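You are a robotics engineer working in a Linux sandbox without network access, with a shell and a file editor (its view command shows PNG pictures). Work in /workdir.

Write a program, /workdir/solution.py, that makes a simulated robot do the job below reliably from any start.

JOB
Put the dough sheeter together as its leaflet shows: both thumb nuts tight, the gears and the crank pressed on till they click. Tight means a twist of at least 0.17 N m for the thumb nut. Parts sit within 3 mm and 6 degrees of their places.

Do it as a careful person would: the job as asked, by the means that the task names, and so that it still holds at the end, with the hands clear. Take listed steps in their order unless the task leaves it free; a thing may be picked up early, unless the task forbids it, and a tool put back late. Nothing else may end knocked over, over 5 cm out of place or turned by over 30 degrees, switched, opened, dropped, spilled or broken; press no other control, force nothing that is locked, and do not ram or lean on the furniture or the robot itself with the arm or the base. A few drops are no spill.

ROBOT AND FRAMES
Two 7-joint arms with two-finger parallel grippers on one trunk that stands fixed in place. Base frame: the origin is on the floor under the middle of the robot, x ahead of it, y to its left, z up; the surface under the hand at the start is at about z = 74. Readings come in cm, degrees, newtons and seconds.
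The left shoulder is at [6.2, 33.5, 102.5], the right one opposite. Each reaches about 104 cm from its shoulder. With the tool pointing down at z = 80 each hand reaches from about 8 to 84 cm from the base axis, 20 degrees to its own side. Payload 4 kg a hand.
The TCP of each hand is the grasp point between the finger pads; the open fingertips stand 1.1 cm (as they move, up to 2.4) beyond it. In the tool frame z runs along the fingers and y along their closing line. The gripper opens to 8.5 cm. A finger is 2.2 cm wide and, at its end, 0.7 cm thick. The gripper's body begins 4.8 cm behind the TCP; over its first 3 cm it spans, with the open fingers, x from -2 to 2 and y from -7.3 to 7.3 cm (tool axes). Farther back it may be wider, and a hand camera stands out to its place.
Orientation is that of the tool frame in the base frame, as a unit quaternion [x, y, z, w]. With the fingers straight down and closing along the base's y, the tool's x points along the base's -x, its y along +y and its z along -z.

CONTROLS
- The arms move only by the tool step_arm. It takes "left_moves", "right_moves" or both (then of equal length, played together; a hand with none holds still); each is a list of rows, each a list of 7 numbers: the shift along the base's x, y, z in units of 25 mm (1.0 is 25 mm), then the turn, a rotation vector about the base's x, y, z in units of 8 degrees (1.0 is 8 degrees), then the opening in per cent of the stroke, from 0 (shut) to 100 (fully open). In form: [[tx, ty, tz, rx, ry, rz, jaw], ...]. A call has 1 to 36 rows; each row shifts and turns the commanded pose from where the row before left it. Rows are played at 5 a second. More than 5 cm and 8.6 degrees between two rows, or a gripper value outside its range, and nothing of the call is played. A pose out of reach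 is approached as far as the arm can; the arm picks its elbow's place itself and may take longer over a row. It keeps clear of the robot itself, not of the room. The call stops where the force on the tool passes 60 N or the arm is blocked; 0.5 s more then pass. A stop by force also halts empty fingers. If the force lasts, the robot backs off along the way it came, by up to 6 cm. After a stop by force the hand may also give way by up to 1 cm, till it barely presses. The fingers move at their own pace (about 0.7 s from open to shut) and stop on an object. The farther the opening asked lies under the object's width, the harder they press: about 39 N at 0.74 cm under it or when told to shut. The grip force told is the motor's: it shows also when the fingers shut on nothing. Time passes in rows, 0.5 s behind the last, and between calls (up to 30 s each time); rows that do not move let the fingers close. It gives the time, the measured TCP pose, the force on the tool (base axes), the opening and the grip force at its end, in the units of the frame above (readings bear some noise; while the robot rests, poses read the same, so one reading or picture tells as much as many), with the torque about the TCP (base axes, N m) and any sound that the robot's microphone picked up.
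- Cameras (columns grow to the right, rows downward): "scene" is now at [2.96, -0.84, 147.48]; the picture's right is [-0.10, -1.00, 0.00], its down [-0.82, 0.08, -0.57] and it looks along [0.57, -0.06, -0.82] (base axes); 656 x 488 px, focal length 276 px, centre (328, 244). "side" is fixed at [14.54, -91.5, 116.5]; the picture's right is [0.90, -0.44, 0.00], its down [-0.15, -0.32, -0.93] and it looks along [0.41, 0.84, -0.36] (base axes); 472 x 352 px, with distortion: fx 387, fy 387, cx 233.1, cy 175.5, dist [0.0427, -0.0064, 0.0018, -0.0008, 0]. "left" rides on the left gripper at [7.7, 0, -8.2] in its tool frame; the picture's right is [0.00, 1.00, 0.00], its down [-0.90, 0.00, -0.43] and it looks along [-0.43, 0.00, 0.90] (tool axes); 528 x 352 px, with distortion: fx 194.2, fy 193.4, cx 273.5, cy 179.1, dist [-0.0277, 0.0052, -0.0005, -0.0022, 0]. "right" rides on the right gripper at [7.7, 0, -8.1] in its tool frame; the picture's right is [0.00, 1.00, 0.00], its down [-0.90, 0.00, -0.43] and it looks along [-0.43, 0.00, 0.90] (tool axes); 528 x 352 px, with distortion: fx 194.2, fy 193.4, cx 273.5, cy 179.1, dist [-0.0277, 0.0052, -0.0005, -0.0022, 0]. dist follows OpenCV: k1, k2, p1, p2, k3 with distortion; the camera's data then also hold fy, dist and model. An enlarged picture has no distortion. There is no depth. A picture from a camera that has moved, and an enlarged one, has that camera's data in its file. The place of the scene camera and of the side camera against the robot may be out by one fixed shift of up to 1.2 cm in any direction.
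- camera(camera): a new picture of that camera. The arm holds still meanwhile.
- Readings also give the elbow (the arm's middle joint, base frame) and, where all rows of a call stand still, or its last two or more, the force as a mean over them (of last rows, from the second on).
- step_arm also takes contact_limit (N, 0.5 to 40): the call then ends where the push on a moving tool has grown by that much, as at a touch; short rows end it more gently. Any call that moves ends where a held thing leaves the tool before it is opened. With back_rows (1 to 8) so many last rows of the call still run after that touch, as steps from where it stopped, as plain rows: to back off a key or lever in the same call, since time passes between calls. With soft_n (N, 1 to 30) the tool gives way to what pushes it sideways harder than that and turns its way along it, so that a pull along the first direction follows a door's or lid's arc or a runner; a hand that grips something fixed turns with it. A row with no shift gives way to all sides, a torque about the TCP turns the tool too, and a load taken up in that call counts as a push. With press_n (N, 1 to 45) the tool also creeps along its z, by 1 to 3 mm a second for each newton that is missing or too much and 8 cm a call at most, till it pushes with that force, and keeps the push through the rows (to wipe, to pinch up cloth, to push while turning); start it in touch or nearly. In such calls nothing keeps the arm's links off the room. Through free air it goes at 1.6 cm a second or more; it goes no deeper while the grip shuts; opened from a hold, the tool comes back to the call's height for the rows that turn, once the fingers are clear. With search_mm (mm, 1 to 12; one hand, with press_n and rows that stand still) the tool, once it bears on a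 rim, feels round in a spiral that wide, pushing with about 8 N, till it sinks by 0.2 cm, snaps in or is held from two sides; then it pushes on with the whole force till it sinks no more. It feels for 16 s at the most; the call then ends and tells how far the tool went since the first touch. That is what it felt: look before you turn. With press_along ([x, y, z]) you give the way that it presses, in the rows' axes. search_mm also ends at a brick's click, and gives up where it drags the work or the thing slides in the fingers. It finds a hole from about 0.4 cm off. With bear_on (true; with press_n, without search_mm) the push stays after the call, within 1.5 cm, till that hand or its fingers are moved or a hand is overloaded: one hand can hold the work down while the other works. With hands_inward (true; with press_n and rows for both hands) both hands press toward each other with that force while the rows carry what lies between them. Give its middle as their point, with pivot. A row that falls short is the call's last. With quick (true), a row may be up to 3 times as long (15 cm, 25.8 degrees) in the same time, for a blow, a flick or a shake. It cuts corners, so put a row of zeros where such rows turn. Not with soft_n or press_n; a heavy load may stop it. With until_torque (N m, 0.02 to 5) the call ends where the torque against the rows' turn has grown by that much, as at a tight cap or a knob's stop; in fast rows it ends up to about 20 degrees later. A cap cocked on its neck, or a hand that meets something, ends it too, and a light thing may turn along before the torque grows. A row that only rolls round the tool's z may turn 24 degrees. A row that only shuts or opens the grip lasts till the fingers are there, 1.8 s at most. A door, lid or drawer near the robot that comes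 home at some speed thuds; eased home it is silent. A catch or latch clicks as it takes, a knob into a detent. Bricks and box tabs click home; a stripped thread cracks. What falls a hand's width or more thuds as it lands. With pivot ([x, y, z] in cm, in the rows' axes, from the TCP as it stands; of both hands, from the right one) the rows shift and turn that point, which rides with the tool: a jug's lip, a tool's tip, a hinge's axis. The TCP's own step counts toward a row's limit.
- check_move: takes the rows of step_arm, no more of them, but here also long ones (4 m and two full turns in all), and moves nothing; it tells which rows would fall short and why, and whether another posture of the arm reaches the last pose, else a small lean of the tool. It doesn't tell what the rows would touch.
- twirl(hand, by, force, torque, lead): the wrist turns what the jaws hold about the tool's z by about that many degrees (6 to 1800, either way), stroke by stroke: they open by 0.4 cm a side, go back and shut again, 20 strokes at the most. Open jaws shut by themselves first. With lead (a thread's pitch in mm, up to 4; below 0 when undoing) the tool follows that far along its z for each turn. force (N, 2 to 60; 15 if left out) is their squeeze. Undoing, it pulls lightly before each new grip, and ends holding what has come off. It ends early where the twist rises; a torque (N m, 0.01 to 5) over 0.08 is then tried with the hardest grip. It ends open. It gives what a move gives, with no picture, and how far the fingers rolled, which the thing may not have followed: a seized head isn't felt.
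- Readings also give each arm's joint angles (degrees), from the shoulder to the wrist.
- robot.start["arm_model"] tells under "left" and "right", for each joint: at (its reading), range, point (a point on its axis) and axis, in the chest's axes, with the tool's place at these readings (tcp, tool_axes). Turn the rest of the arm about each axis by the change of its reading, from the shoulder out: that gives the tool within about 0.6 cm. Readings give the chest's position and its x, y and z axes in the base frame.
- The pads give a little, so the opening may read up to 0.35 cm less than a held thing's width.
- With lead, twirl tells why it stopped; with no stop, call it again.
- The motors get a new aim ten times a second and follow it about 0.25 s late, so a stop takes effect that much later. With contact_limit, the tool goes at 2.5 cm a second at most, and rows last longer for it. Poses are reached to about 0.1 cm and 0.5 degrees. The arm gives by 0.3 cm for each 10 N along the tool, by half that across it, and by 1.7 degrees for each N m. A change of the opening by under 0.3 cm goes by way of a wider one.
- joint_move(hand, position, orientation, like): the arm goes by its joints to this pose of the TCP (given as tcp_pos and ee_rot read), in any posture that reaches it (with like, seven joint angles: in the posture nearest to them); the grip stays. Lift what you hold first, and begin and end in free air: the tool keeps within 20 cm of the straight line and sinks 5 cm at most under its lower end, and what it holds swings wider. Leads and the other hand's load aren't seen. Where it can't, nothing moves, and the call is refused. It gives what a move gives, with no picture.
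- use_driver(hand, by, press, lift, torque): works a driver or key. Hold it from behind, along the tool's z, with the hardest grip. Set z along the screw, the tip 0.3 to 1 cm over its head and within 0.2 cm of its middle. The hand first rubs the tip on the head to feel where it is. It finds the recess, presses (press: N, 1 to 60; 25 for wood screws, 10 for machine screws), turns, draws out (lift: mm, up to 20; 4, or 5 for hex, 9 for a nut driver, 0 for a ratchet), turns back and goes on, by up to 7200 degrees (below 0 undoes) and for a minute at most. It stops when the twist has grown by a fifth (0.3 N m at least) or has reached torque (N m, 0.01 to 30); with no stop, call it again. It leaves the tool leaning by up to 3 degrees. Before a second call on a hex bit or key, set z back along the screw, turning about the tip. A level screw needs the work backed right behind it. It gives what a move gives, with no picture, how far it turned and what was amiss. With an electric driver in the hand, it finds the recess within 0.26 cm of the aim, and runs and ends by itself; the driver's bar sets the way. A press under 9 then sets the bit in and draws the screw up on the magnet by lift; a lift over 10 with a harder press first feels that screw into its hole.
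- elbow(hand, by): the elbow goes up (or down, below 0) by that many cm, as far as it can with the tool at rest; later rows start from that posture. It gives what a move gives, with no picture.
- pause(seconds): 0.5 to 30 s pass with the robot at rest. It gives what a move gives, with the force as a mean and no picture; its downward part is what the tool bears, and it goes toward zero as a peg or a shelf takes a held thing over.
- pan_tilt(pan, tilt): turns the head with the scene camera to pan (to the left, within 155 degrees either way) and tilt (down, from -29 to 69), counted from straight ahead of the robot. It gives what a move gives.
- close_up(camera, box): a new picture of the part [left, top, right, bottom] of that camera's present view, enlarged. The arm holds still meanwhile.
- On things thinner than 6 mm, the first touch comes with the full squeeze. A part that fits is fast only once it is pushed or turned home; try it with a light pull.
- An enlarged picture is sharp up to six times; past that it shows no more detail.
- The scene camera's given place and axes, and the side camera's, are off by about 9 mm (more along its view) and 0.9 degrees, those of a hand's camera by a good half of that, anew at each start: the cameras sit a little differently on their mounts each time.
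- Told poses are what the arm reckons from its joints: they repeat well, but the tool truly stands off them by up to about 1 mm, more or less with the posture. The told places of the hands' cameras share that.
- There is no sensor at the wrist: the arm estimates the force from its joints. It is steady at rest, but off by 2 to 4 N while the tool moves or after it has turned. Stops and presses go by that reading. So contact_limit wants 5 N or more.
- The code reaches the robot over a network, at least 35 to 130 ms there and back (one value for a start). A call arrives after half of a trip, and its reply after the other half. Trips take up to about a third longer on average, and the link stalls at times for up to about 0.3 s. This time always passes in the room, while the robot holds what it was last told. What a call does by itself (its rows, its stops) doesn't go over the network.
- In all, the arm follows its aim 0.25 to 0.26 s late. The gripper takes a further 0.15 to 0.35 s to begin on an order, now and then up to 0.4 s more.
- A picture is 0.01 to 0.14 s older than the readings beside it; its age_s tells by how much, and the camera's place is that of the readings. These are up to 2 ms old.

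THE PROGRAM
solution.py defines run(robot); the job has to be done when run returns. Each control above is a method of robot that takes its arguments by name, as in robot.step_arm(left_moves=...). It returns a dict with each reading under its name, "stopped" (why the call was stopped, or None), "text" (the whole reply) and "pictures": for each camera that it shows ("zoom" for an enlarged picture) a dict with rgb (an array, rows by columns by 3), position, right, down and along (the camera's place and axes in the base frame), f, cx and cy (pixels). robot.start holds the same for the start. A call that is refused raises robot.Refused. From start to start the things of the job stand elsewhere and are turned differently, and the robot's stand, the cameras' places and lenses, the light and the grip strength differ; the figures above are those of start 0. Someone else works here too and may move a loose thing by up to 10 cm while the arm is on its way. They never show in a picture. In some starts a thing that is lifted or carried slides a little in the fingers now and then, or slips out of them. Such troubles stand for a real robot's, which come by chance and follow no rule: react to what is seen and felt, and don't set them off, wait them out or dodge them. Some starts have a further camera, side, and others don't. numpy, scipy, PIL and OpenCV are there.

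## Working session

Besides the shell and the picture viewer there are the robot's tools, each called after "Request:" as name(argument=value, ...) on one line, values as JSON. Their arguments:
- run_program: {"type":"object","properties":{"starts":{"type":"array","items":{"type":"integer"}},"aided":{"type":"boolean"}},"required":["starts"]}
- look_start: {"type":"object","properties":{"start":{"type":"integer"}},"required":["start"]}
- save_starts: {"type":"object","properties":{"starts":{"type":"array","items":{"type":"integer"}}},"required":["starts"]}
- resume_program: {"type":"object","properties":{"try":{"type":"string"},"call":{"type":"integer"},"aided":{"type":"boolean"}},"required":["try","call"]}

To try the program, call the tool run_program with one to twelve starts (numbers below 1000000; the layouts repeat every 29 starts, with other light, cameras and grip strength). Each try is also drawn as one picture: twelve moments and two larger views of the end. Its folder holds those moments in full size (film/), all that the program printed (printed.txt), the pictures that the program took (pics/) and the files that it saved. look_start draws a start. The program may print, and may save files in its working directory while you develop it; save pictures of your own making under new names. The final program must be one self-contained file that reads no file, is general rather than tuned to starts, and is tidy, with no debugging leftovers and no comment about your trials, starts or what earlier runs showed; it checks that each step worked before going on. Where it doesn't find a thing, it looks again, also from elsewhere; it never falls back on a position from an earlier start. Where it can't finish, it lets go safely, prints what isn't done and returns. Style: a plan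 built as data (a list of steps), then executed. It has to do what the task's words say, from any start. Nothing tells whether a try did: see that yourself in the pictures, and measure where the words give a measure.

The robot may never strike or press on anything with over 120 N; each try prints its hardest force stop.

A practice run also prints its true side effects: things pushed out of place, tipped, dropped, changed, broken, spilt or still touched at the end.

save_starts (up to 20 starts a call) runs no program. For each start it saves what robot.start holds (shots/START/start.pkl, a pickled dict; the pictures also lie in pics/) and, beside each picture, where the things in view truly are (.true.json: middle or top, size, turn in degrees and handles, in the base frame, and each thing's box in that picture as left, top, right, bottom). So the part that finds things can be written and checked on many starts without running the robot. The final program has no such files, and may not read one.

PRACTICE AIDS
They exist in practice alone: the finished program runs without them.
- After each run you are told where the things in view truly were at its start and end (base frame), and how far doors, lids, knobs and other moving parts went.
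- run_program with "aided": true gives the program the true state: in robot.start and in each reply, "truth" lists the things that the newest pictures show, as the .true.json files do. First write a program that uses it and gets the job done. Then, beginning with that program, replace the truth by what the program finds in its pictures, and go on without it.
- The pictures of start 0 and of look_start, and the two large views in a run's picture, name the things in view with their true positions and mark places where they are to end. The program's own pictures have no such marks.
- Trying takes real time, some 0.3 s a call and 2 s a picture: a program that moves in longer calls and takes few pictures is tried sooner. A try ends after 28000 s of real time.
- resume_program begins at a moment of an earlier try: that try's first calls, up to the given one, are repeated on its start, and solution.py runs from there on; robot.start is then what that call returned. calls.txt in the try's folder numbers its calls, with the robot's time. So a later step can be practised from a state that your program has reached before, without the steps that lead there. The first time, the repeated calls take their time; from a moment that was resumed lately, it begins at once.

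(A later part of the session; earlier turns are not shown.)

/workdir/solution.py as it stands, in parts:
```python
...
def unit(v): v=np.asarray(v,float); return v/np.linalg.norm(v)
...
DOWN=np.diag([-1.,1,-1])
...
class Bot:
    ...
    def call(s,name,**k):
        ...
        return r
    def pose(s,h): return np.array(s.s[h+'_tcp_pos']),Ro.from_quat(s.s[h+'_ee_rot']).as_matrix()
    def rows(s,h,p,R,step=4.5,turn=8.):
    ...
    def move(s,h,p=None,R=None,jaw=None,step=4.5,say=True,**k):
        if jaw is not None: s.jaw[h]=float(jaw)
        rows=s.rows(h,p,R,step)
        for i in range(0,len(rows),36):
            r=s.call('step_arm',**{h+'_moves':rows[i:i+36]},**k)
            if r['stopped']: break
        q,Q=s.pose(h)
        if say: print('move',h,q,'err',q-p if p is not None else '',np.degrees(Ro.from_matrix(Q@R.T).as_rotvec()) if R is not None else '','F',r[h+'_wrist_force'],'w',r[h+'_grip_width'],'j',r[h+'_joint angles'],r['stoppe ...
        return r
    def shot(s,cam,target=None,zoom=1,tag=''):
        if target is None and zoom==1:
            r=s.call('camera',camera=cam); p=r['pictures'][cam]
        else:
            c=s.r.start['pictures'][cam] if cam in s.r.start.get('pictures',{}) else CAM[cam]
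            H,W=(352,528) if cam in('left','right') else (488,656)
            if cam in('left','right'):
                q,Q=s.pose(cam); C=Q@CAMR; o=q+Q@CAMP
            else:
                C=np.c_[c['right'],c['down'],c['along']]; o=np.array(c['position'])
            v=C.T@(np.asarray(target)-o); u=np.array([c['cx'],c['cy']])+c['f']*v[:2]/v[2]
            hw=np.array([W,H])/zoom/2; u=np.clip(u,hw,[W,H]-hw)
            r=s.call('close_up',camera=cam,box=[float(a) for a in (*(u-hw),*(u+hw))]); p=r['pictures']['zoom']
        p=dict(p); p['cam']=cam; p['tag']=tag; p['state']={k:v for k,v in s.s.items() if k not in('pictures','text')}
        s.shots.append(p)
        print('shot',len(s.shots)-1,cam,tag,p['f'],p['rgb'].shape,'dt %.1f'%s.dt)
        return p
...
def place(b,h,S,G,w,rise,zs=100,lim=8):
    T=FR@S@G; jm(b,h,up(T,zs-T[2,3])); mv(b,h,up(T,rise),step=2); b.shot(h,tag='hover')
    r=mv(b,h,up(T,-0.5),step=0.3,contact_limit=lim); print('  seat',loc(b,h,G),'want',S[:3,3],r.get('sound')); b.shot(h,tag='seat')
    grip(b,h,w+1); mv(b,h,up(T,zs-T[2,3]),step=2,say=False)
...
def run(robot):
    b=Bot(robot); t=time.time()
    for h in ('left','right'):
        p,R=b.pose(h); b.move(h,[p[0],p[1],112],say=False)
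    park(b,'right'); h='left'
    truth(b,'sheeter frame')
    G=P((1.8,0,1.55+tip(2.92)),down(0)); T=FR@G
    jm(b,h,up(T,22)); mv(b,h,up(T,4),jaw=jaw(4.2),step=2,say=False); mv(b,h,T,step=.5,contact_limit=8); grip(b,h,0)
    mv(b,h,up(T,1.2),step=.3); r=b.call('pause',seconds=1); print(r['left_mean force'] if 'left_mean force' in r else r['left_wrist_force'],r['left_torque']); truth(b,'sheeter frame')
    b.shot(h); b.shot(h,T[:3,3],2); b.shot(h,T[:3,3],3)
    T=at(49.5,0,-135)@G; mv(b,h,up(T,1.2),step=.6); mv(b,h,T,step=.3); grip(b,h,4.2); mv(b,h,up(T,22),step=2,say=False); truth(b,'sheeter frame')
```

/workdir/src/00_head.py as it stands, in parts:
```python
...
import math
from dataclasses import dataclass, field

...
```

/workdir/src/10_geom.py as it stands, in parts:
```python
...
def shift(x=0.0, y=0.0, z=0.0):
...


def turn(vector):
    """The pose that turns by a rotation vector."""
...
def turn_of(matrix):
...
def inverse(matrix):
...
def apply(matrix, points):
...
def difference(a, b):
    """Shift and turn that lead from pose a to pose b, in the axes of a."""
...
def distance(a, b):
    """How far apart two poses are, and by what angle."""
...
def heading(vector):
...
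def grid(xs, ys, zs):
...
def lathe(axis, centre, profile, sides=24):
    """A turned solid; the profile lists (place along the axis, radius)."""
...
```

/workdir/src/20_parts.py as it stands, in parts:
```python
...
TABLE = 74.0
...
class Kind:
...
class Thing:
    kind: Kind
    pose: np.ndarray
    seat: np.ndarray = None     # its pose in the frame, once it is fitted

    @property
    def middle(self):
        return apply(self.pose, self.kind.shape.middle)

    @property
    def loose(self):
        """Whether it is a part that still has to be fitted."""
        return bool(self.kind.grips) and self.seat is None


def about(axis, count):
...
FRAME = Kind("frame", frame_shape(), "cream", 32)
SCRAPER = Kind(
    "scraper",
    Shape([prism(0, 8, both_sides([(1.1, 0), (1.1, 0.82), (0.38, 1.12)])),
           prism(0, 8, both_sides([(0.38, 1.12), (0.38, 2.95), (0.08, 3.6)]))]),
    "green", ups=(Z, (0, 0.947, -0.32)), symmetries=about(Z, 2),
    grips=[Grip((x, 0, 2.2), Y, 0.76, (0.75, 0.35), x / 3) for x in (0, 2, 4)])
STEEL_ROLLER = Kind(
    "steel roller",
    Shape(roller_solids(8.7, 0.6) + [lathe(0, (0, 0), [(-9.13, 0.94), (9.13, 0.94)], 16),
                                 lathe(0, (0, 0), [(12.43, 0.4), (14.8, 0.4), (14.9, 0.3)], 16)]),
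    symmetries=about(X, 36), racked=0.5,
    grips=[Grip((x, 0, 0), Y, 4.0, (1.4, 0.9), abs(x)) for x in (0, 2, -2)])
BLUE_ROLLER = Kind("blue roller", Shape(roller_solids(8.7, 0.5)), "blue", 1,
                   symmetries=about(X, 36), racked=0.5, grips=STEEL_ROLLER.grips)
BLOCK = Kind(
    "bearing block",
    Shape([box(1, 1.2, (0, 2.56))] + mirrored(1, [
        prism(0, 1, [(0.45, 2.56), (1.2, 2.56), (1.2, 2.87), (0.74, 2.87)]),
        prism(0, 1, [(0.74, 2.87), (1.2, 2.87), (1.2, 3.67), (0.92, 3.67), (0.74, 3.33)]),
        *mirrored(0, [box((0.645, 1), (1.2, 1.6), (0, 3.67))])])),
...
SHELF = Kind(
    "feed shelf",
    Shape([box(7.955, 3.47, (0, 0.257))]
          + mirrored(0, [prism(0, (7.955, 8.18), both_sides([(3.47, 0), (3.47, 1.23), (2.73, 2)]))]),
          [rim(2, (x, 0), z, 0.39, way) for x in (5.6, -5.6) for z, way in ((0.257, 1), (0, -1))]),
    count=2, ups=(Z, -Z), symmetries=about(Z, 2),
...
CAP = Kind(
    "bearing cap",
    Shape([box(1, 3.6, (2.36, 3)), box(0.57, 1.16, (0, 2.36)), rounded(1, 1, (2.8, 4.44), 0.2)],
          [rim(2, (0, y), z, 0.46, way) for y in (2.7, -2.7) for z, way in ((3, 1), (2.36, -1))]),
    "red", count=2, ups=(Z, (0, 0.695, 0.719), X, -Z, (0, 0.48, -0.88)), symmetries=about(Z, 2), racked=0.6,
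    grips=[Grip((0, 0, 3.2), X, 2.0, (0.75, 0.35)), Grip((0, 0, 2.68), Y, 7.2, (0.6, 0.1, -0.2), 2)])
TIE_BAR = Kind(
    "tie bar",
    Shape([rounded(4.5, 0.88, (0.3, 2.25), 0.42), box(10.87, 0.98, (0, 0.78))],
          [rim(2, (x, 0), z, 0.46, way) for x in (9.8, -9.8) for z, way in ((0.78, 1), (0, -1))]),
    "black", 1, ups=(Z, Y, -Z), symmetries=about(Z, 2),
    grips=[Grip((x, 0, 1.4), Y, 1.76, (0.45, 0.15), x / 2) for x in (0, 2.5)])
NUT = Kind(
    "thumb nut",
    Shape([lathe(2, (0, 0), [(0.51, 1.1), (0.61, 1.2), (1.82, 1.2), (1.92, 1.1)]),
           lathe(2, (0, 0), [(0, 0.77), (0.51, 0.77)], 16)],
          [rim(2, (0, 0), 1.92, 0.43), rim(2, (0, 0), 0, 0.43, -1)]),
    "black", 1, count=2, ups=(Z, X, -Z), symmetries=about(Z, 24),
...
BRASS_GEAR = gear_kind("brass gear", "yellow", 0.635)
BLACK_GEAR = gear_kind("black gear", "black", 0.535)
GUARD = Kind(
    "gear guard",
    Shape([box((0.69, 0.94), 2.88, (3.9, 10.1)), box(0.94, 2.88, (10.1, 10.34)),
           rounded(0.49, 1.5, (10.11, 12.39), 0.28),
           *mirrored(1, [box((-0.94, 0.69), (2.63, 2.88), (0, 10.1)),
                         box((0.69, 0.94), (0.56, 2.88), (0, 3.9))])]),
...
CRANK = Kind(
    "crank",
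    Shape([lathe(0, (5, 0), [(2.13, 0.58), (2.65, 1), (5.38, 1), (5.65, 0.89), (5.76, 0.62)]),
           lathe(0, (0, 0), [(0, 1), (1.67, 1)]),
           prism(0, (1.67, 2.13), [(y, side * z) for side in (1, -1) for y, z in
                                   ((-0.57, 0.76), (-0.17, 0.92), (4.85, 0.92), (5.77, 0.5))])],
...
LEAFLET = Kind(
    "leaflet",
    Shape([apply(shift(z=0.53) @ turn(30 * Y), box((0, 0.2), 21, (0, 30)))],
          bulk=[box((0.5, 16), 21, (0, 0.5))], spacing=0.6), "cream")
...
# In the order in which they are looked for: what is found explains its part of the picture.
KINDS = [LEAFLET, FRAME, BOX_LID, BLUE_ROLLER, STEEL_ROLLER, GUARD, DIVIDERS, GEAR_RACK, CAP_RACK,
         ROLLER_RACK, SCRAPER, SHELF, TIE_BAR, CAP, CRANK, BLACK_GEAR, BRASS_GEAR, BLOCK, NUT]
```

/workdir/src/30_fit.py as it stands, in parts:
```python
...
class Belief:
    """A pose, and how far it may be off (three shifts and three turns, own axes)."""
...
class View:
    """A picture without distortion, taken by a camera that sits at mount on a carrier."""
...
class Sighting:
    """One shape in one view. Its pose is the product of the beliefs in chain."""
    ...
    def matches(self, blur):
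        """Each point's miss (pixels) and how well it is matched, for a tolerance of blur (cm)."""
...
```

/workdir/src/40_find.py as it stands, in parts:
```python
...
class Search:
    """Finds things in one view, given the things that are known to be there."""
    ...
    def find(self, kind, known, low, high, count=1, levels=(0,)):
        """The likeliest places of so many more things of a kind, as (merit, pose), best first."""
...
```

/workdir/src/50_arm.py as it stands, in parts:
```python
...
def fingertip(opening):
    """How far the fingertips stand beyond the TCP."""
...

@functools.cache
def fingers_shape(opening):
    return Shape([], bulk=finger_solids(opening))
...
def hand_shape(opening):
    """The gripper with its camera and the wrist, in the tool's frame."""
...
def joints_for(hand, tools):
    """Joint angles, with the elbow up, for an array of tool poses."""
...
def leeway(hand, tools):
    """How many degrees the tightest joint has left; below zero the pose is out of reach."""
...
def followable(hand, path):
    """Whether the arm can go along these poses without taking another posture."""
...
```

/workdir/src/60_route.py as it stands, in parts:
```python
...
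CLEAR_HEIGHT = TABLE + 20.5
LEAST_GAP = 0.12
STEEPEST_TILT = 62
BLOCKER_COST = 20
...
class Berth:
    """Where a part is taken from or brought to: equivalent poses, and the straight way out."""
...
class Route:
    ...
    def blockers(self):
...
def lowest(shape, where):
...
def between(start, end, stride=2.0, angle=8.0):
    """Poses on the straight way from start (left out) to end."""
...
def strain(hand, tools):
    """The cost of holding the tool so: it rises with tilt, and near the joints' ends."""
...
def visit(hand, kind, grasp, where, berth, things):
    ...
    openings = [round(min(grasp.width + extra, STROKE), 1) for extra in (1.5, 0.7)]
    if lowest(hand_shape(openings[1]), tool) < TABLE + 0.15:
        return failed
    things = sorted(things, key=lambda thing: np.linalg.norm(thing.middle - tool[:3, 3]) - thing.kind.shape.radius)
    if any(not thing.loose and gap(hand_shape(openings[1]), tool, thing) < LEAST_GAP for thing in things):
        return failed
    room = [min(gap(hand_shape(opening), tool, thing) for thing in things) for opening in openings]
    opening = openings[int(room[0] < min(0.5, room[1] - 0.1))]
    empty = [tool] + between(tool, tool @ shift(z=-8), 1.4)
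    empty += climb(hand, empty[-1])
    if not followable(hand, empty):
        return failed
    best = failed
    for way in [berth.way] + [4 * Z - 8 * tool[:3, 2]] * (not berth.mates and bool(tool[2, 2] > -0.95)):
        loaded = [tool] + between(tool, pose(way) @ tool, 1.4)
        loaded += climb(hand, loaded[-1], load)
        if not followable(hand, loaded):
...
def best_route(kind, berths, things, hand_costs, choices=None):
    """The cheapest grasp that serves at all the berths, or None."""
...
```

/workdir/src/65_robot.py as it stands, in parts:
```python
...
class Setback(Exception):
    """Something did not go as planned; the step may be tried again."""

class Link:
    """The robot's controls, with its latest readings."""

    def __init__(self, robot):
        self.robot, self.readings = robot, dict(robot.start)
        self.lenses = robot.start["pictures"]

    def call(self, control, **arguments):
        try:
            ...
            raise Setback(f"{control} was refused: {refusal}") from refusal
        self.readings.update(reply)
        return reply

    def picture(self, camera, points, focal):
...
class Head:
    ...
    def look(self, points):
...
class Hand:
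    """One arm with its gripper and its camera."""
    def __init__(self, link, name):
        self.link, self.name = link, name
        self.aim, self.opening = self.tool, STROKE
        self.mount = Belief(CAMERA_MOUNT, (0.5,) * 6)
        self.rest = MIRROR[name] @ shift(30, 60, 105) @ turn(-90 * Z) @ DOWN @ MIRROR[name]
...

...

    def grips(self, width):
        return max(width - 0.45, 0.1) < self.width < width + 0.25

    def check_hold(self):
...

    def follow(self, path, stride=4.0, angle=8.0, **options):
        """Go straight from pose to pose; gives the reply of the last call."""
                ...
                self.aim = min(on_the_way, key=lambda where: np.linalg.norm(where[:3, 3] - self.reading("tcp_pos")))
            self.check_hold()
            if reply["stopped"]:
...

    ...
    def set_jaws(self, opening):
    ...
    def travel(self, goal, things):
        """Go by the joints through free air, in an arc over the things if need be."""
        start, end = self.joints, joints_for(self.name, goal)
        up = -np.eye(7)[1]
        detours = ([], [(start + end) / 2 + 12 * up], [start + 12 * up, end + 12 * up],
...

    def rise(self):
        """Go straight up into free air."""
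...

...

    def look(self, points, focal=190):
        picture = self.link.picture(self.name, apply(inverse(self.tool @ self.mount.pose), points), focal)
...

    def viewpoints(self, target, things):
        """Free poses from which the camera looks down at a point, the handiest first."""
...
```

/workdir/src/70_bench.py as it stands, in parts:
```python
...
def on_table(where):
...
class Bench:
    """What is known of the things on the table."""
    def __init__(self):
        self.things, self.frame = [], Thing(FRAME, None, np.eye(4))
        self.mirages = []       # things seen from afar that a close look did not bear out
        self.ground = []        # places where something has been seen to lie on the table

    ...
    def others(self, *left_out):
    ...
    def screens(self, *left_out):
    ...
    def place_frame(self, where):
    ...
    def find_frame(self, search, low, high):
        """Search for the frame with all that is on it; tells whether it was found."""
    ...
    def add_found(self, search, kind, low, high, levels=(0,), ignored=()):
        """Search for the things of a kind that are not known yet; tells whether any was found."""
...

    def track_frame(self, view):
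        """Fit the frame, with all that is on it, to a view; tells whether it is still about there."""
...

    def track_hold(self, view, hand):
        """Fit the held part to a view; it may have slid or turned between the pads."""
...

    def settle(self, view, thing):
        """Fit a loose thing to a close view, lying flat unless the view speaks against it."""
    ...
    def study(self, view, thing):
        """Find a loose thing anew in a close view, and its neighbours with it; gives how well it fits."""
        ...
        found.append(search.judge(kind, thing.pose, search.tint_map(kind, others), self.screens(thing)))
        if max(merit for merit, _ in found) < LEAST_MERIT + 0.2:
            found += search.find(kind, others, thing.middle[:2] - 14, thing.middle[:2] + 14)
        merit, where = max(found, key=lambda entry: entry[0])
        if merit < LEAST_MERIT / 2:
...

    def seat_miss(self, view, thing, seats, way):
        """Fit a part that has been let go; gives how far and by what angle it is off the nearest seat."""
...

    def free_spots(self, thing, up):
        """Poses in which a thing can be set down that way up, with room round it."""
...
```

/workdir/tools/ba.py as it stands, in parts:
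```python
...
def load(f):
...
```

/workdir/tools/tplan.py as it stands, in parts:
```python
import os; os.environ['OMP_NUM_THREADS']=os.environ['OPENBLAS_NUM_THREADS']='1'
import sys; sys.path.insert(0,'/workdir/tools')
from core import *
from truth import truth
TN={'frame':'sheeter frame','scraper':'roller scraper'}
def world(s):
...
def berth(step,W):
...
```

```bash
cd /workdir && rm -f .gitignore && cat > tools/sub.py <<'E'
import glob
def sub(f,a,b,n=1):
    f=glob.glob('/workdir/src/%s*'%f)[0] if f[0].isdigit() else '/workdir/'+f
    s=open(f).read(); assert a in s,(f,a); assert n!=1 or s.count(a)==1,('many',f,a); open(f,'w').write(s.replace(a,b))
def cut(f,a,z,b):
    """replace from a up to (not including) z"""
    f=glob.glob('/workdir/src/%s*'%f)[0] if f[0].isdigit() else '/workdir/'+f
    s=open(f).read(); assert s.count(a)==1,(f,a,s.count(a)); i=s.index(a); j=s.index(z,i+len(a)) if z else len(s); open(f,'w').write(s[:i]+b+s[j:])
E
python3 - <<'E'
import sys; sys.path.insert(0,'/workdir/tools')
from sub import *
sub('00','dataclass, field','dataclass, field, replace')
sub('20','''    seat: np.ndarray = None     # its pose in the frame, once it is fitted
''','''    seat: np.ndarray = None     # its pose in the frame, once it is fitted
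    way: np.ndarray = None      # the way to draw it out, if it sticks short of its seat
    studied: bool = False       # it has just been seen from close by
''')
cut('65','    def grips(self, width):','    def follow(','''    def check_hold(self, reply):
        if self.held and (self.width < 0.1 or "left the tool" in (reply["stopped"] or "")):
            thing, self.held = self.held, None
            thing.pose = self.tool @ self.hold
            raise Missing(thing, "slipped out of the fingers")

''')
sub('65','self.check_hold()','self.check_hold(reply)',2)
sub('65','''class Link:''','''class Missing(Setback):
    """A part is not where it was taken to be."""

    def __init__(self, thing, how):
        super().__init__(f"the {thing.kind.name} {how}")
        self.thing = thing


class Link:''')
sub('65','''        self.lenses = robot.start["pictures"]
''','''        self.lenses, self.sounds = robot.start["pictures"], []
''')
sub('65','''        self.readings.update(reply)
''','''        self.readings.update(reply)
        self.sounds += [reply["heard"]] if reply.get("heard") else []
''')
sub('65','''        self.aim, self.opening = self.tool, STROKE
''','''        self.aim, self.opening, self.way_out = self.tool, STROKE, []
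''')
cut('65','    def rise(self):','    def look(self, points, focal=190)','''    def withdraw(self):
        """Go up into free air, by what is left of the planned way out."""
        path, self.way_out = self.way_out, []
        if path:
            nearest = np.argmin([distance(self.aim, where)[0] for where in path])
            self.follow(path[min(nearest + 1, len(path) - 1):])

''')
sub('65','''        start, end = self.joints, joints_for(self.name, goal)
''','''        self.withdraw()
        start, end = self.joints, joints_for(self.name, goal)
        things = [thing for thing in things if thing is not self.held]
''')
sub('70','''        self.mirages = []       # things seen from afar that a close look did not bear out
''','''        self.missed = []        # things as they were last seen, before they went missing
''')
sub('70','''        if max(merit for merit, _ in found) < LEAST_MERIT + 0.2:
            found += search.find(kind, others, thing.middle[:2] - 14, thing.middle[:2] + 14)
''','')
sub('60','''    empty = [tool] + between(tool, tool @ shift(z=-8), 1.4)''','''    empty = [tool] + between(tool, tool @ shift(z=-STAND_OFF), 1.4)''')
sub('60','''LEAST_GAP = 0.12
''','''STAND_OFF = 8
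LEAST_GAP = 0.12
''')
sub('60','''@functools.cache
def grasps(kind):''','''def beyond(path, length):
    """The part of a path that lies at least so far from its first pose."""
    return [where for where in path if distance(path[0], where)[0] > length - 0.01]


def nearest(poses, where):
    return min(poses, key=lambda other: sum(distance(other, where)))


@functools.cache
def grasps(kind):''')
E
cat > src/80_plan.py <<'E'


# ---------------------------------------------------------------------------
# The job, in the leaflet's order
# ---------------------------------------------------------------------------

@dataclass(eq=False)
class Step:
    """seat and way are in the frame's axes; the part comes in straight from seat + way."""
    text: str
    action: callable
    kind: Kind = None
    seat: tuple = None
    way: np.ndarray = None
    clicks: bool = False
    spins: bool = False     # the part may sit turned any way about its shaft

    @property
    def seats(self):
        return [pose(self.seat) @ way for way in (about(X, 24) if self.spins else self.kind.symmetries)]


PLAN = [
    Step("find the frame and the parts", Fitter.survey),
    Step("make room round the frame", Fitter.make_room),
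    Step("lay the scraper in the base's channel", Fitter.fit, SCRAPER, (0, 0, 1.45), 2.5 * Z),
    Step("lay the steel roller in the lower slots", Fitter.fit, STEEL_ROLLER, (0, 0, 7.2), 3.5 * Z),
    Step("slide a bearing block in at the gear end", Fitter.fit, BLOCK, (9.8, 0, 8.2), 7.5 * Z),
    Step("slide a bearing block in at the plain end", Fitter.fit, BLOCK, (-9.8, 0, 8.2), 7.5 * Z),
    Step("lay the blue roller on the blocks", Fitter.fit, BLUE_ROLLER, (0, 0, 11.46), 5 * Z),
    Step("set a feed shelf on the pins of the studs' side", Fitter.fit, SHELF, (0, 6, 8.58), 2.2 * Z),
    Step("set a feed shelf on the pins of the other side", Fitter.fit, SHELF, (0, -6, 8.58), 2.2 * Z),
    Step("set a bearing cap on the gear end", Fitter.fit, CAP, (9.8, 0, 12.26), 4.5 * Z),
    Step("set a bearing cap on the plain end", Fitter.fit, CAP, (-9.8, 0, 12.26), 4.5 * Z),
    Step("lay the tie bar over the studs", Fitter.fit, TIE_BAR, (0, 2.7, 15.27), 3.8 * Z),
    Step("put a thumb nut on the gear end's stud", Fitter.fit, NUT, (9.8, 2.7, 16.8), 2.3 * Z),
    Step("screw the gear end's thumb nut tight", Fitter.screw, NUT, (9.8, 2.7, 16.07), Z),
    Step("put a thumb nut on the plain end's stud", Fitter.fit, NUT, (-9.8, 2.7, 16.8), 2.3 * Z),
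    Step("screw the plain end's thumb nut tight", Fitter.screw, NUT, (-9.8, 2.7, 16.07), Z),
    Step("press the brass gear on the steel roller", Fitter.fit, BRASS_GEAR, (11.7, 0, 7.2), 4.8 * X, clicks=True),
    Step("press the black gear on the blue roller", Fitter.fit, BLACK_GEAR, (11.7, 0, 11.46), 2.6 * X, clicks=True),
    Step("stand the gear guard in its pocket", Fitter.fit, GUARD, (12.05, 0, 4.0), 10.7 * Z),
    Step("press the crank on the steel roller", Fitter.fit, CRANK, (13.28, 0, 7.2), 2.8 * X, clicks=True, spins=True),
]


def run(robot):
    fitter, left = Fitter(robot), list(PLAN)
    while left and fitter.carry_out(left[0]):
        print("Done:", left.pop(0).text)
    fitter.stand_down()
    for step in left:
        print("NOT DONE:", step.text)
E
cat > src/75_fitter.py <<'E'


# ---------------------------------------------------------------------------
# Carrying out the steps
# ---------------------------------------------------------------------------

ATTEMPTS = 7
TOUCH = 7               # N
PITCH = 0.125           # of the studs' thread
TIGHT = 0.25            # N m


class Fitter:
    def __init__(self, robot):
        self.link, self.bench = Link(robot), Bench()
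        self.head = Head(self.link)
        self.hands = {name: Hand(self.link, name) for name in HANDS}
        self.hand = self.hands["left"]

    def carry_out(self, step):
        """Do a step, trying again after each setback; tells whether it got done."""
        for _ in range(ATTEMPTS):
            try:
                step.action(self, step)
                return True
            except Setback as setback:
                print(f"Setback ({step.text}): {setback}")
                if isinstance(setback, Missing):
                    self.bench.things.remove(setback.thing)
                    self.bench.missed.append(setback.thing)
        return False

    def stand_down(self):
        """Set down what is still held, and take the hands away."""
        try:
            if self.hand.held:
                self.set_down()
            self.use(None)
        except Setback as setback:
            print("The hands stay where they are:", setback)

    def use(self, name):
        """Park the other hand and work with this one; with None both are parked."""
        for hand in self.hands.values():
            if hand.name != name and distance(hand.tool, hand.rest)[0] > 1:
                hand.travel(hand.rest, self.bench.things)
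        self.hand = self.hands.get(name, self.hand)
        return self.hand

    # -- Looking --

    def overview(self):
        self.use(None)
        table = box(*zip(TABLE_LOW, TABLE_HIGH), (TABLE, TABLE))
        return self.head.look(np.vstack([table, (TABLE_HIGH[0] + 12, 0, TABLE + 27)]))

    def view_of(self, point, radius, names=None, focal=190, suits=lambda tool: True):
        """Take a hand's camera over a point and look at what lies round it."""
        for name in names or sorted(HANDS, key=lambda name: name != self.hand.name)[:1 if self.hand.held else 2]:
            tool = next(filter(suits, self.hands[name].viewpoints(point, self.bench.things)), None)
            if tool is not None:
                self.use(name).travel(tool, self.bench.things)
                if not self.hand.held and self.hand.opening < STROKE:
                    self.hand.set_jaws(STROKE)
                return self.hand.look(point + lathe(2, (0, 0), [(0, radius)]), focal)
        raise Setback("no hand can look there")

    def calibrate(self, name):
        """Find how a hand's camera sits, from views of the frame at both ends and turned about."""
        bench, hand, sightings = self.bench, self.hands[name], []
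        frame = Belief(None, (2, 2, 0, 0, 0, 5))
        for end, least_turn in ((6, 0), (-6, 0), (0, 115)):
            before = hand.tool
            view = self.view_of(apply(bench.frame.pose, (end, 0, 3)), 23, [name], 330,
                                lambda tool: distance(before, tool)[1] >= least_turn)
            if not bench.find_frame(Search(view), bench.frame.middle[:2] - 12, bench.frame.middle[:2] + 12):
                raise Setback("the hand's camera does not show the frame")
            if not sightings:
                frame.pose = frame.prior = on_table(bench.frame.pose)
            view.carrier = Belief(view.carrier.pose, (0.04,) * 6)
            view.carrier.pose = frame.pose @ inverse(bench.frame.pose) @ view.carrier.prior
            sightings.append(Sighting(view, FRAME.shape, [frame]))
        fit(sightings, [frame, hand.mount] + [sighting.view.carrier for sighting in sightings], (0.6, 0.4, 0.25, 0.12))
        bench.place_frame(frame.pose)
        if min(fit([sighting], [], [0.12])[0] for sighting in sightings) < LEAST_MERIT:
            hand.mount.pose = CAMERA_MOUNT
            raise Setback("the views of the frame do not agree")

    def survey(self, step):
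        self.bench = bench = Bench()
        for hand in self.hands.values():
            if distance(hand.tool, hand.rest)[0] > 1:
                hand.follow([shift(z=max(0, TABLE + 38 - hand.aim[2, 3])) @ hand.aim])
        search = Search(self.overview())
        bench.add_found(search, LEAFLET, TABLE_LOW, TABLE_HIGH + [12, 0])
        if not bench.find_frame(search, TABLE_LOW, TABLE_HIGH):
            raise Setback("the frame is not to be seen")
        from_afar = bench.frame.pose
        for name in reversed(HANDS):
            self.calibrate(name)
        if distance(from_afar, bench.frame.pose)[0] < 4:
            view, mount = search.view, self.head.mount
            mount.pose = inverse(view.carrier.pose) @ bench.frame.pose @ inverse(from_afar) @ view.pose
            fit([Sighting(view, FRAME.shape, [Belief(bench.frame.pose)])], [mount])
        bench.things = [bench.frame]
        for kind in KINDS:
            bench.add_found(search, kind, TABLE_LOW, TABLE_HIGH + [12 * (kind is LEAFLET), 0])

    def seek(self, kind):
        """Look for a thing: where it was last, then from the head, then all over the table."""
        bench = self.bench

        def shows(view, low, high, ignored=()):
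            if kind is FRAME:
                return bench.find_frame(Search(view), low, high)
            return bench.add_found(Search(view), kind, low, high, ignored=ignored)

        def shows_near(place):
            try:
                view = self.view_of(np.r_[place[:2], TABLE], 21, focal=450)
            except Missing:
                raise
            except Setback:
                return False
            return shows(view, place[:2] - 19, place[:2] + 19)

        last = [thing.middle for thing in [bench.frame] + bench.missed if thing.kind is kind][-1:]
        behind_frame = bench.frame.middle * [1.25, 1.25, 0]
        cells = sorted(grid((35, 60, 75), (-45, -22, 0, 22, 45), [0]), key=lambda at: np.linalg.norm(at - behind_frame))
        if not (any(map(shows_near, last)) or shows(self.overview(), TABLE_LOW, TABLE_HIGH, bench.missed)
                or any(map(shows_near, [behind_frame] + cells))):
            raise Setback(f"the {kind.name} is not to be seen")

    def inspect(self, thing, name=None):
        view = self.view_of(thing.middle, thing.kind.shape.radius + 7, name and [name, *HANDS])
        if self.bench.study(view, thing) < LEAST_MERIT:
            raise Missing(thing, "is not where it seemed to be")
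        thing.studied = True

    def sight(self, points, focal=190):
        """Measure both the frame and the part in the hand, from where the hand is."""
        hand, thing = self.hand, self.hand.held
        thing.pose = hand.tool @ hand.hold
        view = hand.look(np.vstack([points, apply(thing.pose, thing.kind.shape.corners + box(1, 1, 1))]), focal)
        self.bench.track_hold(view, hand)
        if not self.bench.track_frame(view):
            self.seek(FRAME)
            raise Setback("the frame is not where it was")

    # -- Taking parts up and setting them down --

    def seat_berth(self, step):
        frame = self.bench.frame.pose
        return Berth([frame @ seat for seat in step.seats], frame[:3, :3] @ step.way, self.bench.machine)

    def route(self, thing, berths, things=None):
        """The best way to take a thing from where it lies to the berths."""
        source = Berth([thing.pose @ symmetry for symmetry in thing.kind.symmetries])
        if thing.way is not None:
            source.way, source.mates = thing.way, self.bench.machine
        return best_route(thing.kind, [*berths, source], things or self.bench.others(thing),
                          {name: 1.5 * (name != self.hand.name) for name in HANDS})

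    def onward(self, berth):
        """The best way to bring what is in the hand to a berth."""
        hand = self.hand
        length, angle = distance(hand.grasp.pose, inverse(hand.hold))
        grasp = hand.grasp if length < 0.3 and angle < 4 else replace(hand.grasp, pose=inverse(hand.hold))
        route = best_route(hand.held.kind, [berth], self.bench.others(hand.held), {hand.name: 0}, [grasp])
        return route.visits[0] if route and not route.blockers else None

    def pick(self, thing, route):
        """Take a thing up. Gives False, with the hand empty, if it turns out to lie otherwise."""
        hand, visit, kind = self.use(route.hand), route.visits[-1], thing.kind
        hand.travel(visit.empty[-1], self.bench.things)
        hand.opening, hand.way_out, thing.studied = visit.opening, visit.empty, False
        hand.go(beyond(visit.empty, STAND_OFF)[::-1])
        view = hand.look(apply(thing.pose, kind.shape.corners + box(1.5, 1.5, 1.5)))
        if self.bench.settle(view, thing) < LEAST_MERIT:
            return False
        where = nearest([thing.pose @ symmetry for symmetry in kind.symmetries], visit.pose)
        move = where @ inverse(visit.pose)
        length, angle = distance(visit.empty[0], move @ visit.empty[0])
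        if length > 0.6 or angle > 7:
            thing.studied = True
            return False
        hand.way_out = [move @ tool for tool in visit.empty]
        goal = hand.way_out[0]
        hand.go([goal @ shift(z=-STAND_OFF)])
        hand.follow([goal], 0.5, contact_limit=TOUCH + 1)
        if distance(hand.tool, goal)[0] > 0.4:
            raise Setback(f"the fingers met something on the way to the {kind.name}")
        x, _, z = difference(hand.tool, goal)[:3]
        hand.set_jaws(0)
        if not max(route.grasp.width - 0.45, 0.1) < hand.width < route.grasp.width + 0.25:
            hand.set_jaws(visit.opening)
            raise Setback(f"the fingers did not close properly on the {kind.name}")
        hand.held, hand.grasp, hand.hold = thing, route.grasp, shift(x, 0, z) @ inverse(route.grasp.pose)
        hand.way_out, thing.way = [pose((tool - visit.empty[0])[:3, 3]) @ pose(goal[:3, 3], (move @ tool)[:3, :3])
                                   for tool in visit.loaded], None
        hand.withdraw()
        return True

    def fetch(self, thing, routes, depth=0):
        """Take a thing up by the first of the routes(thing) that exists, clearing what is in the way."""
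        for _ in range(6):
            route = next(filter(None, routes(thing)), None)
            if not thing.studied:
                self.inspect(thing, route and route.hand)
            elif route is None or (route.blockers and depth > 1):
                return None
            elif route.blockers:
                self.move_aside(route.blockers[0], depth + 1)
                thing.studied = False
            elif self.pick(thing, route):
                return route
        raise Setback(f"the {thing.kind.name} could not be taken up")

    def let_go(self, visit):
        """Open the fingers and back them off."""
        hand, thing = self.hand, self.hand.held
        thing.pose, hand.held = hand.tool @ hand.hold, None
        hand.way_out = [hand.aim @ inverse(visit.empty[0]) @ tool for tool in visit.empty]
        hand.set_jaws(visit.opening)
        hand.follow([hand.aim @ shift(z=-STAND_OFF)], 1.5)

    def set_down(self, spots=()):
        """Put what is in the hand on the table, on one of these spots if it can."""
        hand, thing = self.hand, self.hand.held
        choices = itertools.chain([spots], (self.bench.free_spots(thing, up) for up in thing.kind.ups))
        visit = next(filter(None, (self.onward(Berth([spot @ s for spot in choice for s in thing.kind.symmetries]))
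                                   for choice in choices if choice)), None)
        if visit is None:
            raise Setback(f"there is no place to set the {thing.kind.name} down")
        hand.travel(visit.loaded[-1], self.bench.things)
        hand.way_out = visit.loaded
        hand.go(beyond(visit.loaded, 4)[::-1])
        hand.follow([visit.loaded[0], shift(z=-1.2) @ visit.loaded[0]], 0.4, contact_limit=TOUCH)
        self.let_go(visit)

    def move_aside(self, thing, depth=0):
        """Set a part down where there is room, lying so that it can go on to its seat if that can be had."""
        kind = thing.kind
        step = next(step for step in PLAN if step.kind is kind)
        last_leg = best_route(kind, [self.seat_berth(step)], self.as_built(step), dict.fromkeys(HANDS, 0))

        def routes(_):
            for onward, up in itertools.product((last_leg, None), kind.ups):
                spots = np.array([spot @ s for spot in self.bench.free_spots(thing, up) for s in kind.symmetries])
                if len(spots):
                    costs = strain(onward.hand, spots @ onward.grasp.pose) if onward else np.zeros(len(spots))
                    costs = costs.reshape(-1, len(kind.symmetries)).min(1).repeat(len(kind.symmetries))
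                    yield self.route(thing, [Berth(spots, costs=costs)])

        route = self.fetch(thing, routes, depth)
        if route is None:
            thing.studied = False
            raise Setback(f"no grasp reaches the {kind.name}")
        self.set_down([route.visits[0].pose])

    def as_built(self, until=None):
        """The fixed things, and the parts on their seats as they will be before a step."""
        steps = itertools.takewhile(lambda step: step is not until, PLAN)
        return [thing for thing in self.bench.things if not thing.kind.grips] + [
            Thing(step.kind, self.bench.frame.pose @ step.seats[0], step.seats[0]) for step in steps if step.kind]

    def make_room(self, step):
        """Move the parts that could not be reached once others are on the frame."""
        for later in PLAN[::-1]:
            for thing in self.bench.loose(later.kind) if later.action is Fitter.fit else ():
                if gap(thing.kind.shape, thing.pose, self.bench.frame, 6.0) < 6:
                    route = self.route(thing, [], self.as_built(later))
                    if route is None or route.cost > 10:
                        self.move_aside(thing)

    # -- Fitting --

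    def fit(self, step):
        """Fetch a part and bring it home."""
        for _ in range(4):
            if self.hand.held and self.hand.held.kind is not step.kind:
                self.set_down()
            if self.hand.held:
                return self.bring_home(step)
            if not self.bench.loose(step.kind):
                self.seek(step.kind)
            thing = self.handiest(step)
            if not self.fetch(thing, lambda part: [self.route(part, [self.seat_berth(step)])]):
                self.move_aside(thing)
        raise Setback(f"no grasp takes the {step.kind.name} to its seat")

    def handiest(self, step):
        def cost(thing):
            route = self.route(thing, [self.seat_berth(step)])
            return thing.way is None, route.cost if route else math.inf

        things = self.bench.loose(step.kind)
        return min(things, key=cost) if len(things) > 1 else things[0]

    def bring_home(self, step):
        hand, bench, thing = self.hand, self.bench, self.hand.held
        for looked in (False, True):
            visit = self.onward(self.seat_berth(step))
            if visit is None:
                self.set_down()
                raise Setback(f"the {thing.kind.name} could not reach its seat as it was held")
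            if not looked or sum(distance(hand.aim, visit.loaded[-1])) > 6:
                hand.travel(visit.loaded[-1], bench.things)
            if not looked:
                self.sight(apply(bench.frame.pose, FRAME.shape.corners))
        seat = inverse(bench.frame.pose) @ visit.pose
        hand.way_out = visit.loaded
        hand.go(beyond(visit.loaded, np.linalg.norm(step.way))[::-1], contact_limit=TOUCH + 2)
        self.sight(apply(visit.pose, thing.kind.shape.corners + box(4, 4, 1)), 300)
        goal, way = bench.frame.pose @ seat @ inverse(hand.hold), bench.frame.pose[:3, :3] @ step.way
        hand.way_out = [goal @ inverse(visit.loaded[0]) @ tool for tool in visit.loaded]
        hand.go([pose(way) @ goal])
        self.feel_home(goal, unit(way), step.clicks)
        self.let_go(visit)
        self.confirm(step, thing)

    def feel_home(self, goal, out, clicks):
        """Move in till the tool is at its goal, feeling round for the opening where the part bears on a rim."""
        hand, sounds = self.hand, len(self.link.sounds)

        def short():
            return (hand.tool - goal)[:3, 3] @ out

        def clicked():
            return any(word in str(self.link.sounds[sounds:]) for word in ("snap", "click"))

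        for _ in range(4):
            hand.follow([pose(-(short() + 0.45) * out) @ hand.aim], 0.3, contact_limit=TOUCH)
            if short() < 0.15 and clicks and not clicked():
                hand.follow([pose(-0.6 * out) @ hand.aim], 0.15, contact_limit=14)
            if clicked() if clicks else short() < 0.15:
                return
            hand.follow([hand.aim] * 3, press_n=9, search_mm=3, press_along=(-out).tolist())
        raise Setback(f"the {hand.held.kind.name} stopped {short():.1f} cm short of its seat")

    def confirm(self, step, thing):
        """Check in a picture that a part sits where it belongs."""
        bench = self.bench
        view = self.hand.look(apply(thing.pose, thing.kind.shape.corners + box(5, 5, 5)))
        bench.track_frame(view)
        seat = nearest(step.seats, inverse(bench.frame.pose) @ thing.pose)
        way = bench.frame.pose[:3, :3] @ step.way
        length, angle = bench.seat_miss(view, thing, step.seats if step.spins else [seat], way)
        if step.clicks or (length < 0.28 and angle < 5.5):
            thing.seat = nearest(step.seats, inverse(bench.frame.pose) @ thing.pose)
            bench.place_frame(bench.frame.pose)
        else:
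            thing.seat, thing.way, thing.studied = None, way, length < math.inf
            raise Setback(f"the {thing.kind.name} does not sit right")

    # -- Screwing --

    def stroke(self, nut, name, tilt):
        """The longest turn about the nut's stud that a hand can make in one go, as tool poses."""
        tip = apply(nut.pose, (0, 0, 0.3))
        tools = [pose(tip) @ turn(-angle * Z) @ turn(tilt * Y) @ DOWN
                 @ shift(z=-fingertip(2.3) - 1.1 * math.tan(math.radians(abs(tilt)))) for angle in range(0, 360, 20)]
        free = [leeway(name, [tool, tool @ shift(z=-4)]).min() > 0
                and all(gap(hand_shape(3.3), tool, thing) > LEAST_GAP for thing in self.bench.others(nut))
                for tool in tools]
        runs = [[]]
        for tool, usable in 2 * list(zip(tools, free)):
            if not (usable and followable(name, runs[-1][-1:] + [tool])):
                runs.append([])
            runs[-1] += [tool] * bool(usable)
        return max(runs, key=len)

    def screw(self, step):
        """Run a nut down its stud, and tighten it."""
        bench = self.bench
        nut = min((thing for thing in bench.things if thing.kind is step.kind),
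                  key=lambda thing: distance(thing.pose, bench.frame.pose @ step.seats[0])[0])
        name, tools = max(((name, self.stroke(nut, name, 0)) for name in HANDS),
                          key=lambda option: len(option[1]) + 3 * (option[0] == self.hand.name))
        if len(tools) < 8:
            raise Setback("no hand can turn the nut where it is")
        hand, turned = self.use(name), 0
        way_in = between(tools[0], tools[0] @ shift(z=-4))
        hand.travel(way_in[-1], bench.things)
        hand.set_jaws(3.3)
        hand.way_out = way_in
        hand.go([tools[0]], contact_limit=TOUCH + 2)
        while turned < 6.5:
            hand.set_jaws(1.95)
            path = [shift(z=-PITCH * k / 18) @ tool for k, tool in enumerate(tools)]
            stopped = hand.follow(path[1:], until_torque=0.14)["stopped"]
            hand.set_jaws(3.3)
            back = tools.index(nearest(tools, hand.aim)) if False else int(np.argmin([distance(t, hand.aim)[1] for t in tools]))
            hand.follow([tools[back]])
            hand.follow(tools[back::-1], angle=24)
            turned += (len(tools) - 1) / 18
            if stopped:
                break
        stopped = None
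        for _ in range(2):
            stopped = stopped or self.link.call("twirl", hand=name, by=1500, force=20, torque=TIGHT,
                                                lead=10 * PITCH)["stopped"]
        hand.aim, hand.opening = hand.tool, hand.width
        hand.way_out = between(hand.aim, hand.aim @ shift(z=-5))
        hand.withdraw()
        if "torque asked" not in (stopped or ""):
            raise Setback(f"the nut did not come tight: {stopped}")
        nut.seat = None
        self.confirm(step, nut)
E
sed -i 's/^KINDS = \[LEAFLET, FRAME, BOX_LID/KINDS = [LEAFLET, BOX_LID/' src/20_parts.py
cat > tools/build.py <<'E'
import glob,sys
s=''.join(open(f).read() for f in sorted(glob.glob('/workdir/src/*.py')))
if 'final' not in sys.argv:
    s+='\n\n'+'\n'.join(a for a in sys.argv[1:] if '=' in a)+'\n'+open('/workdir/dev/wrap.py').read()
open('/workdir/solution.py','w').write(s); compile(s,'solution.py','exec'); print(len(s.splitlines()),'lines')
E
cat > dev/wrap.py <<'E'
# ---- development wrapper: logs, overlays, saved state ----
import pickle, time, os, traceback, io
np.set_printoptions(precision=2, suppress=True, linewidth=200)
_G = globals(); _log = None; _F = None; _n = [0]; _truth = {}
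_TN = {'frame': 'sheeter frame', 'scraper': 'roller scraper', 'crank': 'crank handle'}
def log(*a):
    if _log: print('%6.1f' % _F.link.readings['time'], *a, file=_log, flush=True)
_K = {k.name: k for k in KINDS + [FRAME]}
class _P(pickle.Pickler):
    def persistent_id(s, o):
        if isinstance(o, Kind): return ('kind', o.name)
        if isinstance(o, type) and _G.get(o.__name__) is o and o.__module__ == Kind.__module__: return ('class', o.__name__)
        if _F and o is _F.link.robot: return ('robot', 0)
class _U(pickle.Unpickler):
    robot = None
    def persistent_load(s, p): return _K[p[1]] if p[0] == 'kind' else _G[p[1]] if p[0] == 'class' else s.robot
def _dump(o, f): _P(open(f, 'wb')).dump(o)
def _load(f, robot=None):
    u = _U(open(f, 'rb')); u.robot = robot; return u.load()
def _vget(s): return {k: v for k, v in s.__dict__.items() if k != 'smooth'}
def _vset(s, d):
    View.__init__(s, dict(rgb=d['rgb'], f=1, cx=0, cy=0), None, None); s.__dict__.update(d)
View.__getstate__, View.__setstate__ = _vget, _vset
def _err(thing):
    c = [t for t in _truth.get('now', []) if t['name'] == _TN.get(thing.kind.name, thing.kind.name)]
    if not c: return ''
    m = apply(thing.pose, (3.95, 5, 0)) if thing.kind is CRANK else thing.middle
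    t = min(c, key=lambda t: np.linalg.norm(m - t['centre']))
    return 'ERR %s tilt %s' % (m - t['centre'], t['tilt'])
def _where(thing):
    w = thing.pose
    return '%s yaw %.1f up %s low %.2f' % (thing.middle, heading(w[:, 0]), w[2, :3], lowest(thing.kind.shape, w) - TABLE)
def overlay(view, bench, things, label):
    im = view.rgb[:, :, ::-1].copy(); sc = max(1, 700 / im.shape[1]); im = cv2.resize(im, None, fx=sc, fy=sc, interpolation=cv2.INTER_CUBIC); sh = []
    for t in things:
        s = Sighting(view, t.kind.shape, [Belief(t.pose)], bench.screens(t)); s.search(0.12); m = s.matches(0.05)[1]
        sh.append((m @ s.lengths, s.lengths.sum()))
        for p, k in zip(s.pixels, m):
            cv2.circle(im, tuple(int(a) for a in np.round(((p + .5) * sc - .5) * 16)), 12, (0, 255, 0) if k > 0.25 else (255, 0, 255), -1, cv2.LINE_AA, 4)
    a, b = np.sum(sh, 0) if sh else (0, 0)
    cv2.putText(im, '%s %.2f' % (label, a / max(b, 1)), (5, 18), 0, 0.6, (255, 0, 0), 2)
    return im, '%.2f/%.0f' % (a / max(b, 1), b)
def _watch(name):
    inner = getattr(Bench, name)
    def outer(self, view, *a, **k):
        if not _log: return inner(self, view, *a, **k)
        _n[0] += 1; n = _n[0]; t0 = time.process_time()
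        _dump((self, view, a, k, _truth.get('now')), 'dbg/%03d_%s.pkl' % (n, name))
        before = self.frame.pose if name == 'track_frame' else a[0].hold if name == 'track_hold' else a[0].pose
        r = inner(self, view, *a, **k); dt = time.process_time() - t0
        t = self.frame if name == 'track_frame' else a[0].held if name == 'track_hold' else a[0]
        im, sh = overlay(view, self, self.machine if t is self.frame else [t], '%d %s %s' % (n, name, t.kind.name))
        cv2.imwrite('dbg/%03d_%s.jpg' % (n, name), im)
        d = difference(inverse(a[0].hold), inverse(before)) if name == 'track_hold' else difference(before, t.pose)
        log('  #%d %s %s %s d%s' % (n, name, t.kind.name, sh, d), np.array(r) if name == 'seat_miss' else _where(t) if name in ('settle', 'study') else '', _err(t), '%.1fs' % dt)
        return r
    setattr(Bench, name, outer)
for _m in ('track_frame', 'track_hold', 'settle', 'study', 'seat_miss'): _watch(_m)
_add = Bench.add_found
def _add2(self, search, kind, *a, **k):
    n0 = len(self.things); t0 = time.process_time()
    if _log and not hasattr(search, 'n'):
        _n[0] += 1; search.n = _n[0]; _dump((self, search.view, (kind,) + a, k, _truth.get('now')), 'dbg/%03d_add_found.pkl' % search.n)
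    r = _add(self, search, kind, *a, **k)
    if _log:
        log('  #%d found %s' % (search.n, kind.name), *['%s %s' % (t.middle, _err(t)) for t in self.things[n0:]], '%.1fs' % (time.process_time() - t0))
        if kind is KINDS[-1] or self.missed or len(self.machine) > 1: cv2.imwrite('dbg/%03d_add_found.jpg' % search.n, overlay(search.view, self, self.things, '%d seek %s' % (search.n, kind.name))[0])
    return r
Bench.add_found = _add2
_call = Link.call
def _call2(self, control, **a):
    self.count = getattr(self, 'count', 0) + 1
    r = _call(self, control, **a)
    if 'truth' in r and control in ('close_up', 'camera'):
        old = _truth.get('now', []) if _truth.get('n') == self.count - 1 else []
        _truth.update(now=old + r['truth'], n=self.count)
    h = a.get('hand') or ('left' if 'left_moves' in a else 'right' if 'right_moves' in a else None)
    opts = {k: v for k, v in a.items() if k in ('contact_limit', 'press_n', 'search_mm', 'until_torque', 'by', 'soft_n')}
    if h and (r['stopped'] or r.get('heard') or set(opts) - {'contact_limit'}):
        log('    c%d' % self.count, control, h, opts, r[h + '_tcp_pos'], 'F', r[h + '_wrist_force'], 'T', r[h + '_torque'], 'w', r[h + '_grip_width'], (r['stopped'] or '').split('; the commanded')[0][:150], r.get('heard') or '', r.get('fingers rolled', ''))
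        if 'search_mm' in a and _G.get('VERBOSE'): log(r['text'])
    return r
Link.call = _call2
def _trace(cls, name, after):
    inner = getattr(cls, name)
    def outer(self, *a, **k):
        t0 = time.process_time(); r = None
        try:
            r = inner(self, *a, **k); return r
        finally:
            if _log: log(' ', name, after(self, r, *a), '%.1fs' % (time.process_time() - t0))
    setattr(cls, name, outer)
def _tilt(t): return np.degrees(np.arccos(np.clip(-t[2, 2], -1, 1)))
_trace(Fitter, 'route', lambda s, r, t, *a: t.kind.name + (' %s cost %.1f w %.1f tilts %s open %s %s' % (r.hand, r.cost, r.grasp.width, [round(_tilt(v.empty[0])) for v in r.visits], [v.opening for v in r.visits], [b.kind.name for b in r.blockers] or '') if r else ' NONE'))
_trace(Fitter, 'pick', lambda s, r, t, *a: '%s %s w %.2f' % (t.kind.name, r, s.hand.width))
_trace(Fitter, 'set_down', lambda s, r, *a: str(s.hand.tool[:3, 3]))
_trace(Fitter, 'calibrate', lambda s, r, n: '%s %s frame %s %s' % (n, difference(CAMERA_MOUNT, s.hands[n].mount.pose), _where(s.bench.frame), _err(s.bench.frame)))
_trace(Fitter, 'feel_home', lambda s, r, goal, *a: 'tool-goal in frame %s rot %s' % (s.bench.frame.pose[:3, :3].T @ (s.hand.tool - goal)[:3, 3], s.bench.frame.pose[:3, :3].T @ turn_of(s.hand.tool @ inverse(goal))))
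_print = print
def print(*a, **k):
    if 'file' not in k: log(*a)
    if 'file' in k or not str(a[0]).startswith(('Done', 'NOT DONE')): _print(*a, **k)
def run(robot):
    global _log, _F
    os.makedirs('dbg', exist_ok=True); _log = open('log.txt', 'w'); first = 0; t0 = time.time(); c0 = time.process_time()
    if _G.get('RESUME'):
        first = RESUME[1]; _F = _load('/workdir/runs/%s/dbg/state%d.pkl' % RESUME, robot)
    else: _F = Fitter(robot)
    ok = True
    try:
        for i, step in list(enumerate(PLAN))[first:_G.get('LAST', 99) + 1]:
            _dump(_F, 'dbg/state%d.pkl' % i); log('STEP %d call %d real %.0f cpu %.0f: %s' % (i, getattr(_F.link, 'count', 0), time.time() - t0, time.process_time() - c0, step.text))
            ok = _F.carry_out(step)
            if not ok: break
        _dump(_F, 'dbg/state%d.pkl' % (i + 1)); log('END call %d' % _F.link.count)
        if i == len(PLAN) - 1 or not ok: _F.stand_down()
    except Exception:
        ok = False; print(traceback.format_exc()[-900:])
    print('ALL DONE' if ok else 'FAILED', 'step', i, 'sim %.0f real %.0f cpu %.0f' % (_F.link.readings['time'], time.time() - t0, time.process_time() - c0))
E
python3 tools/build.py LAST=4 VERBOSE=1
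```

```text
2007 lines
```

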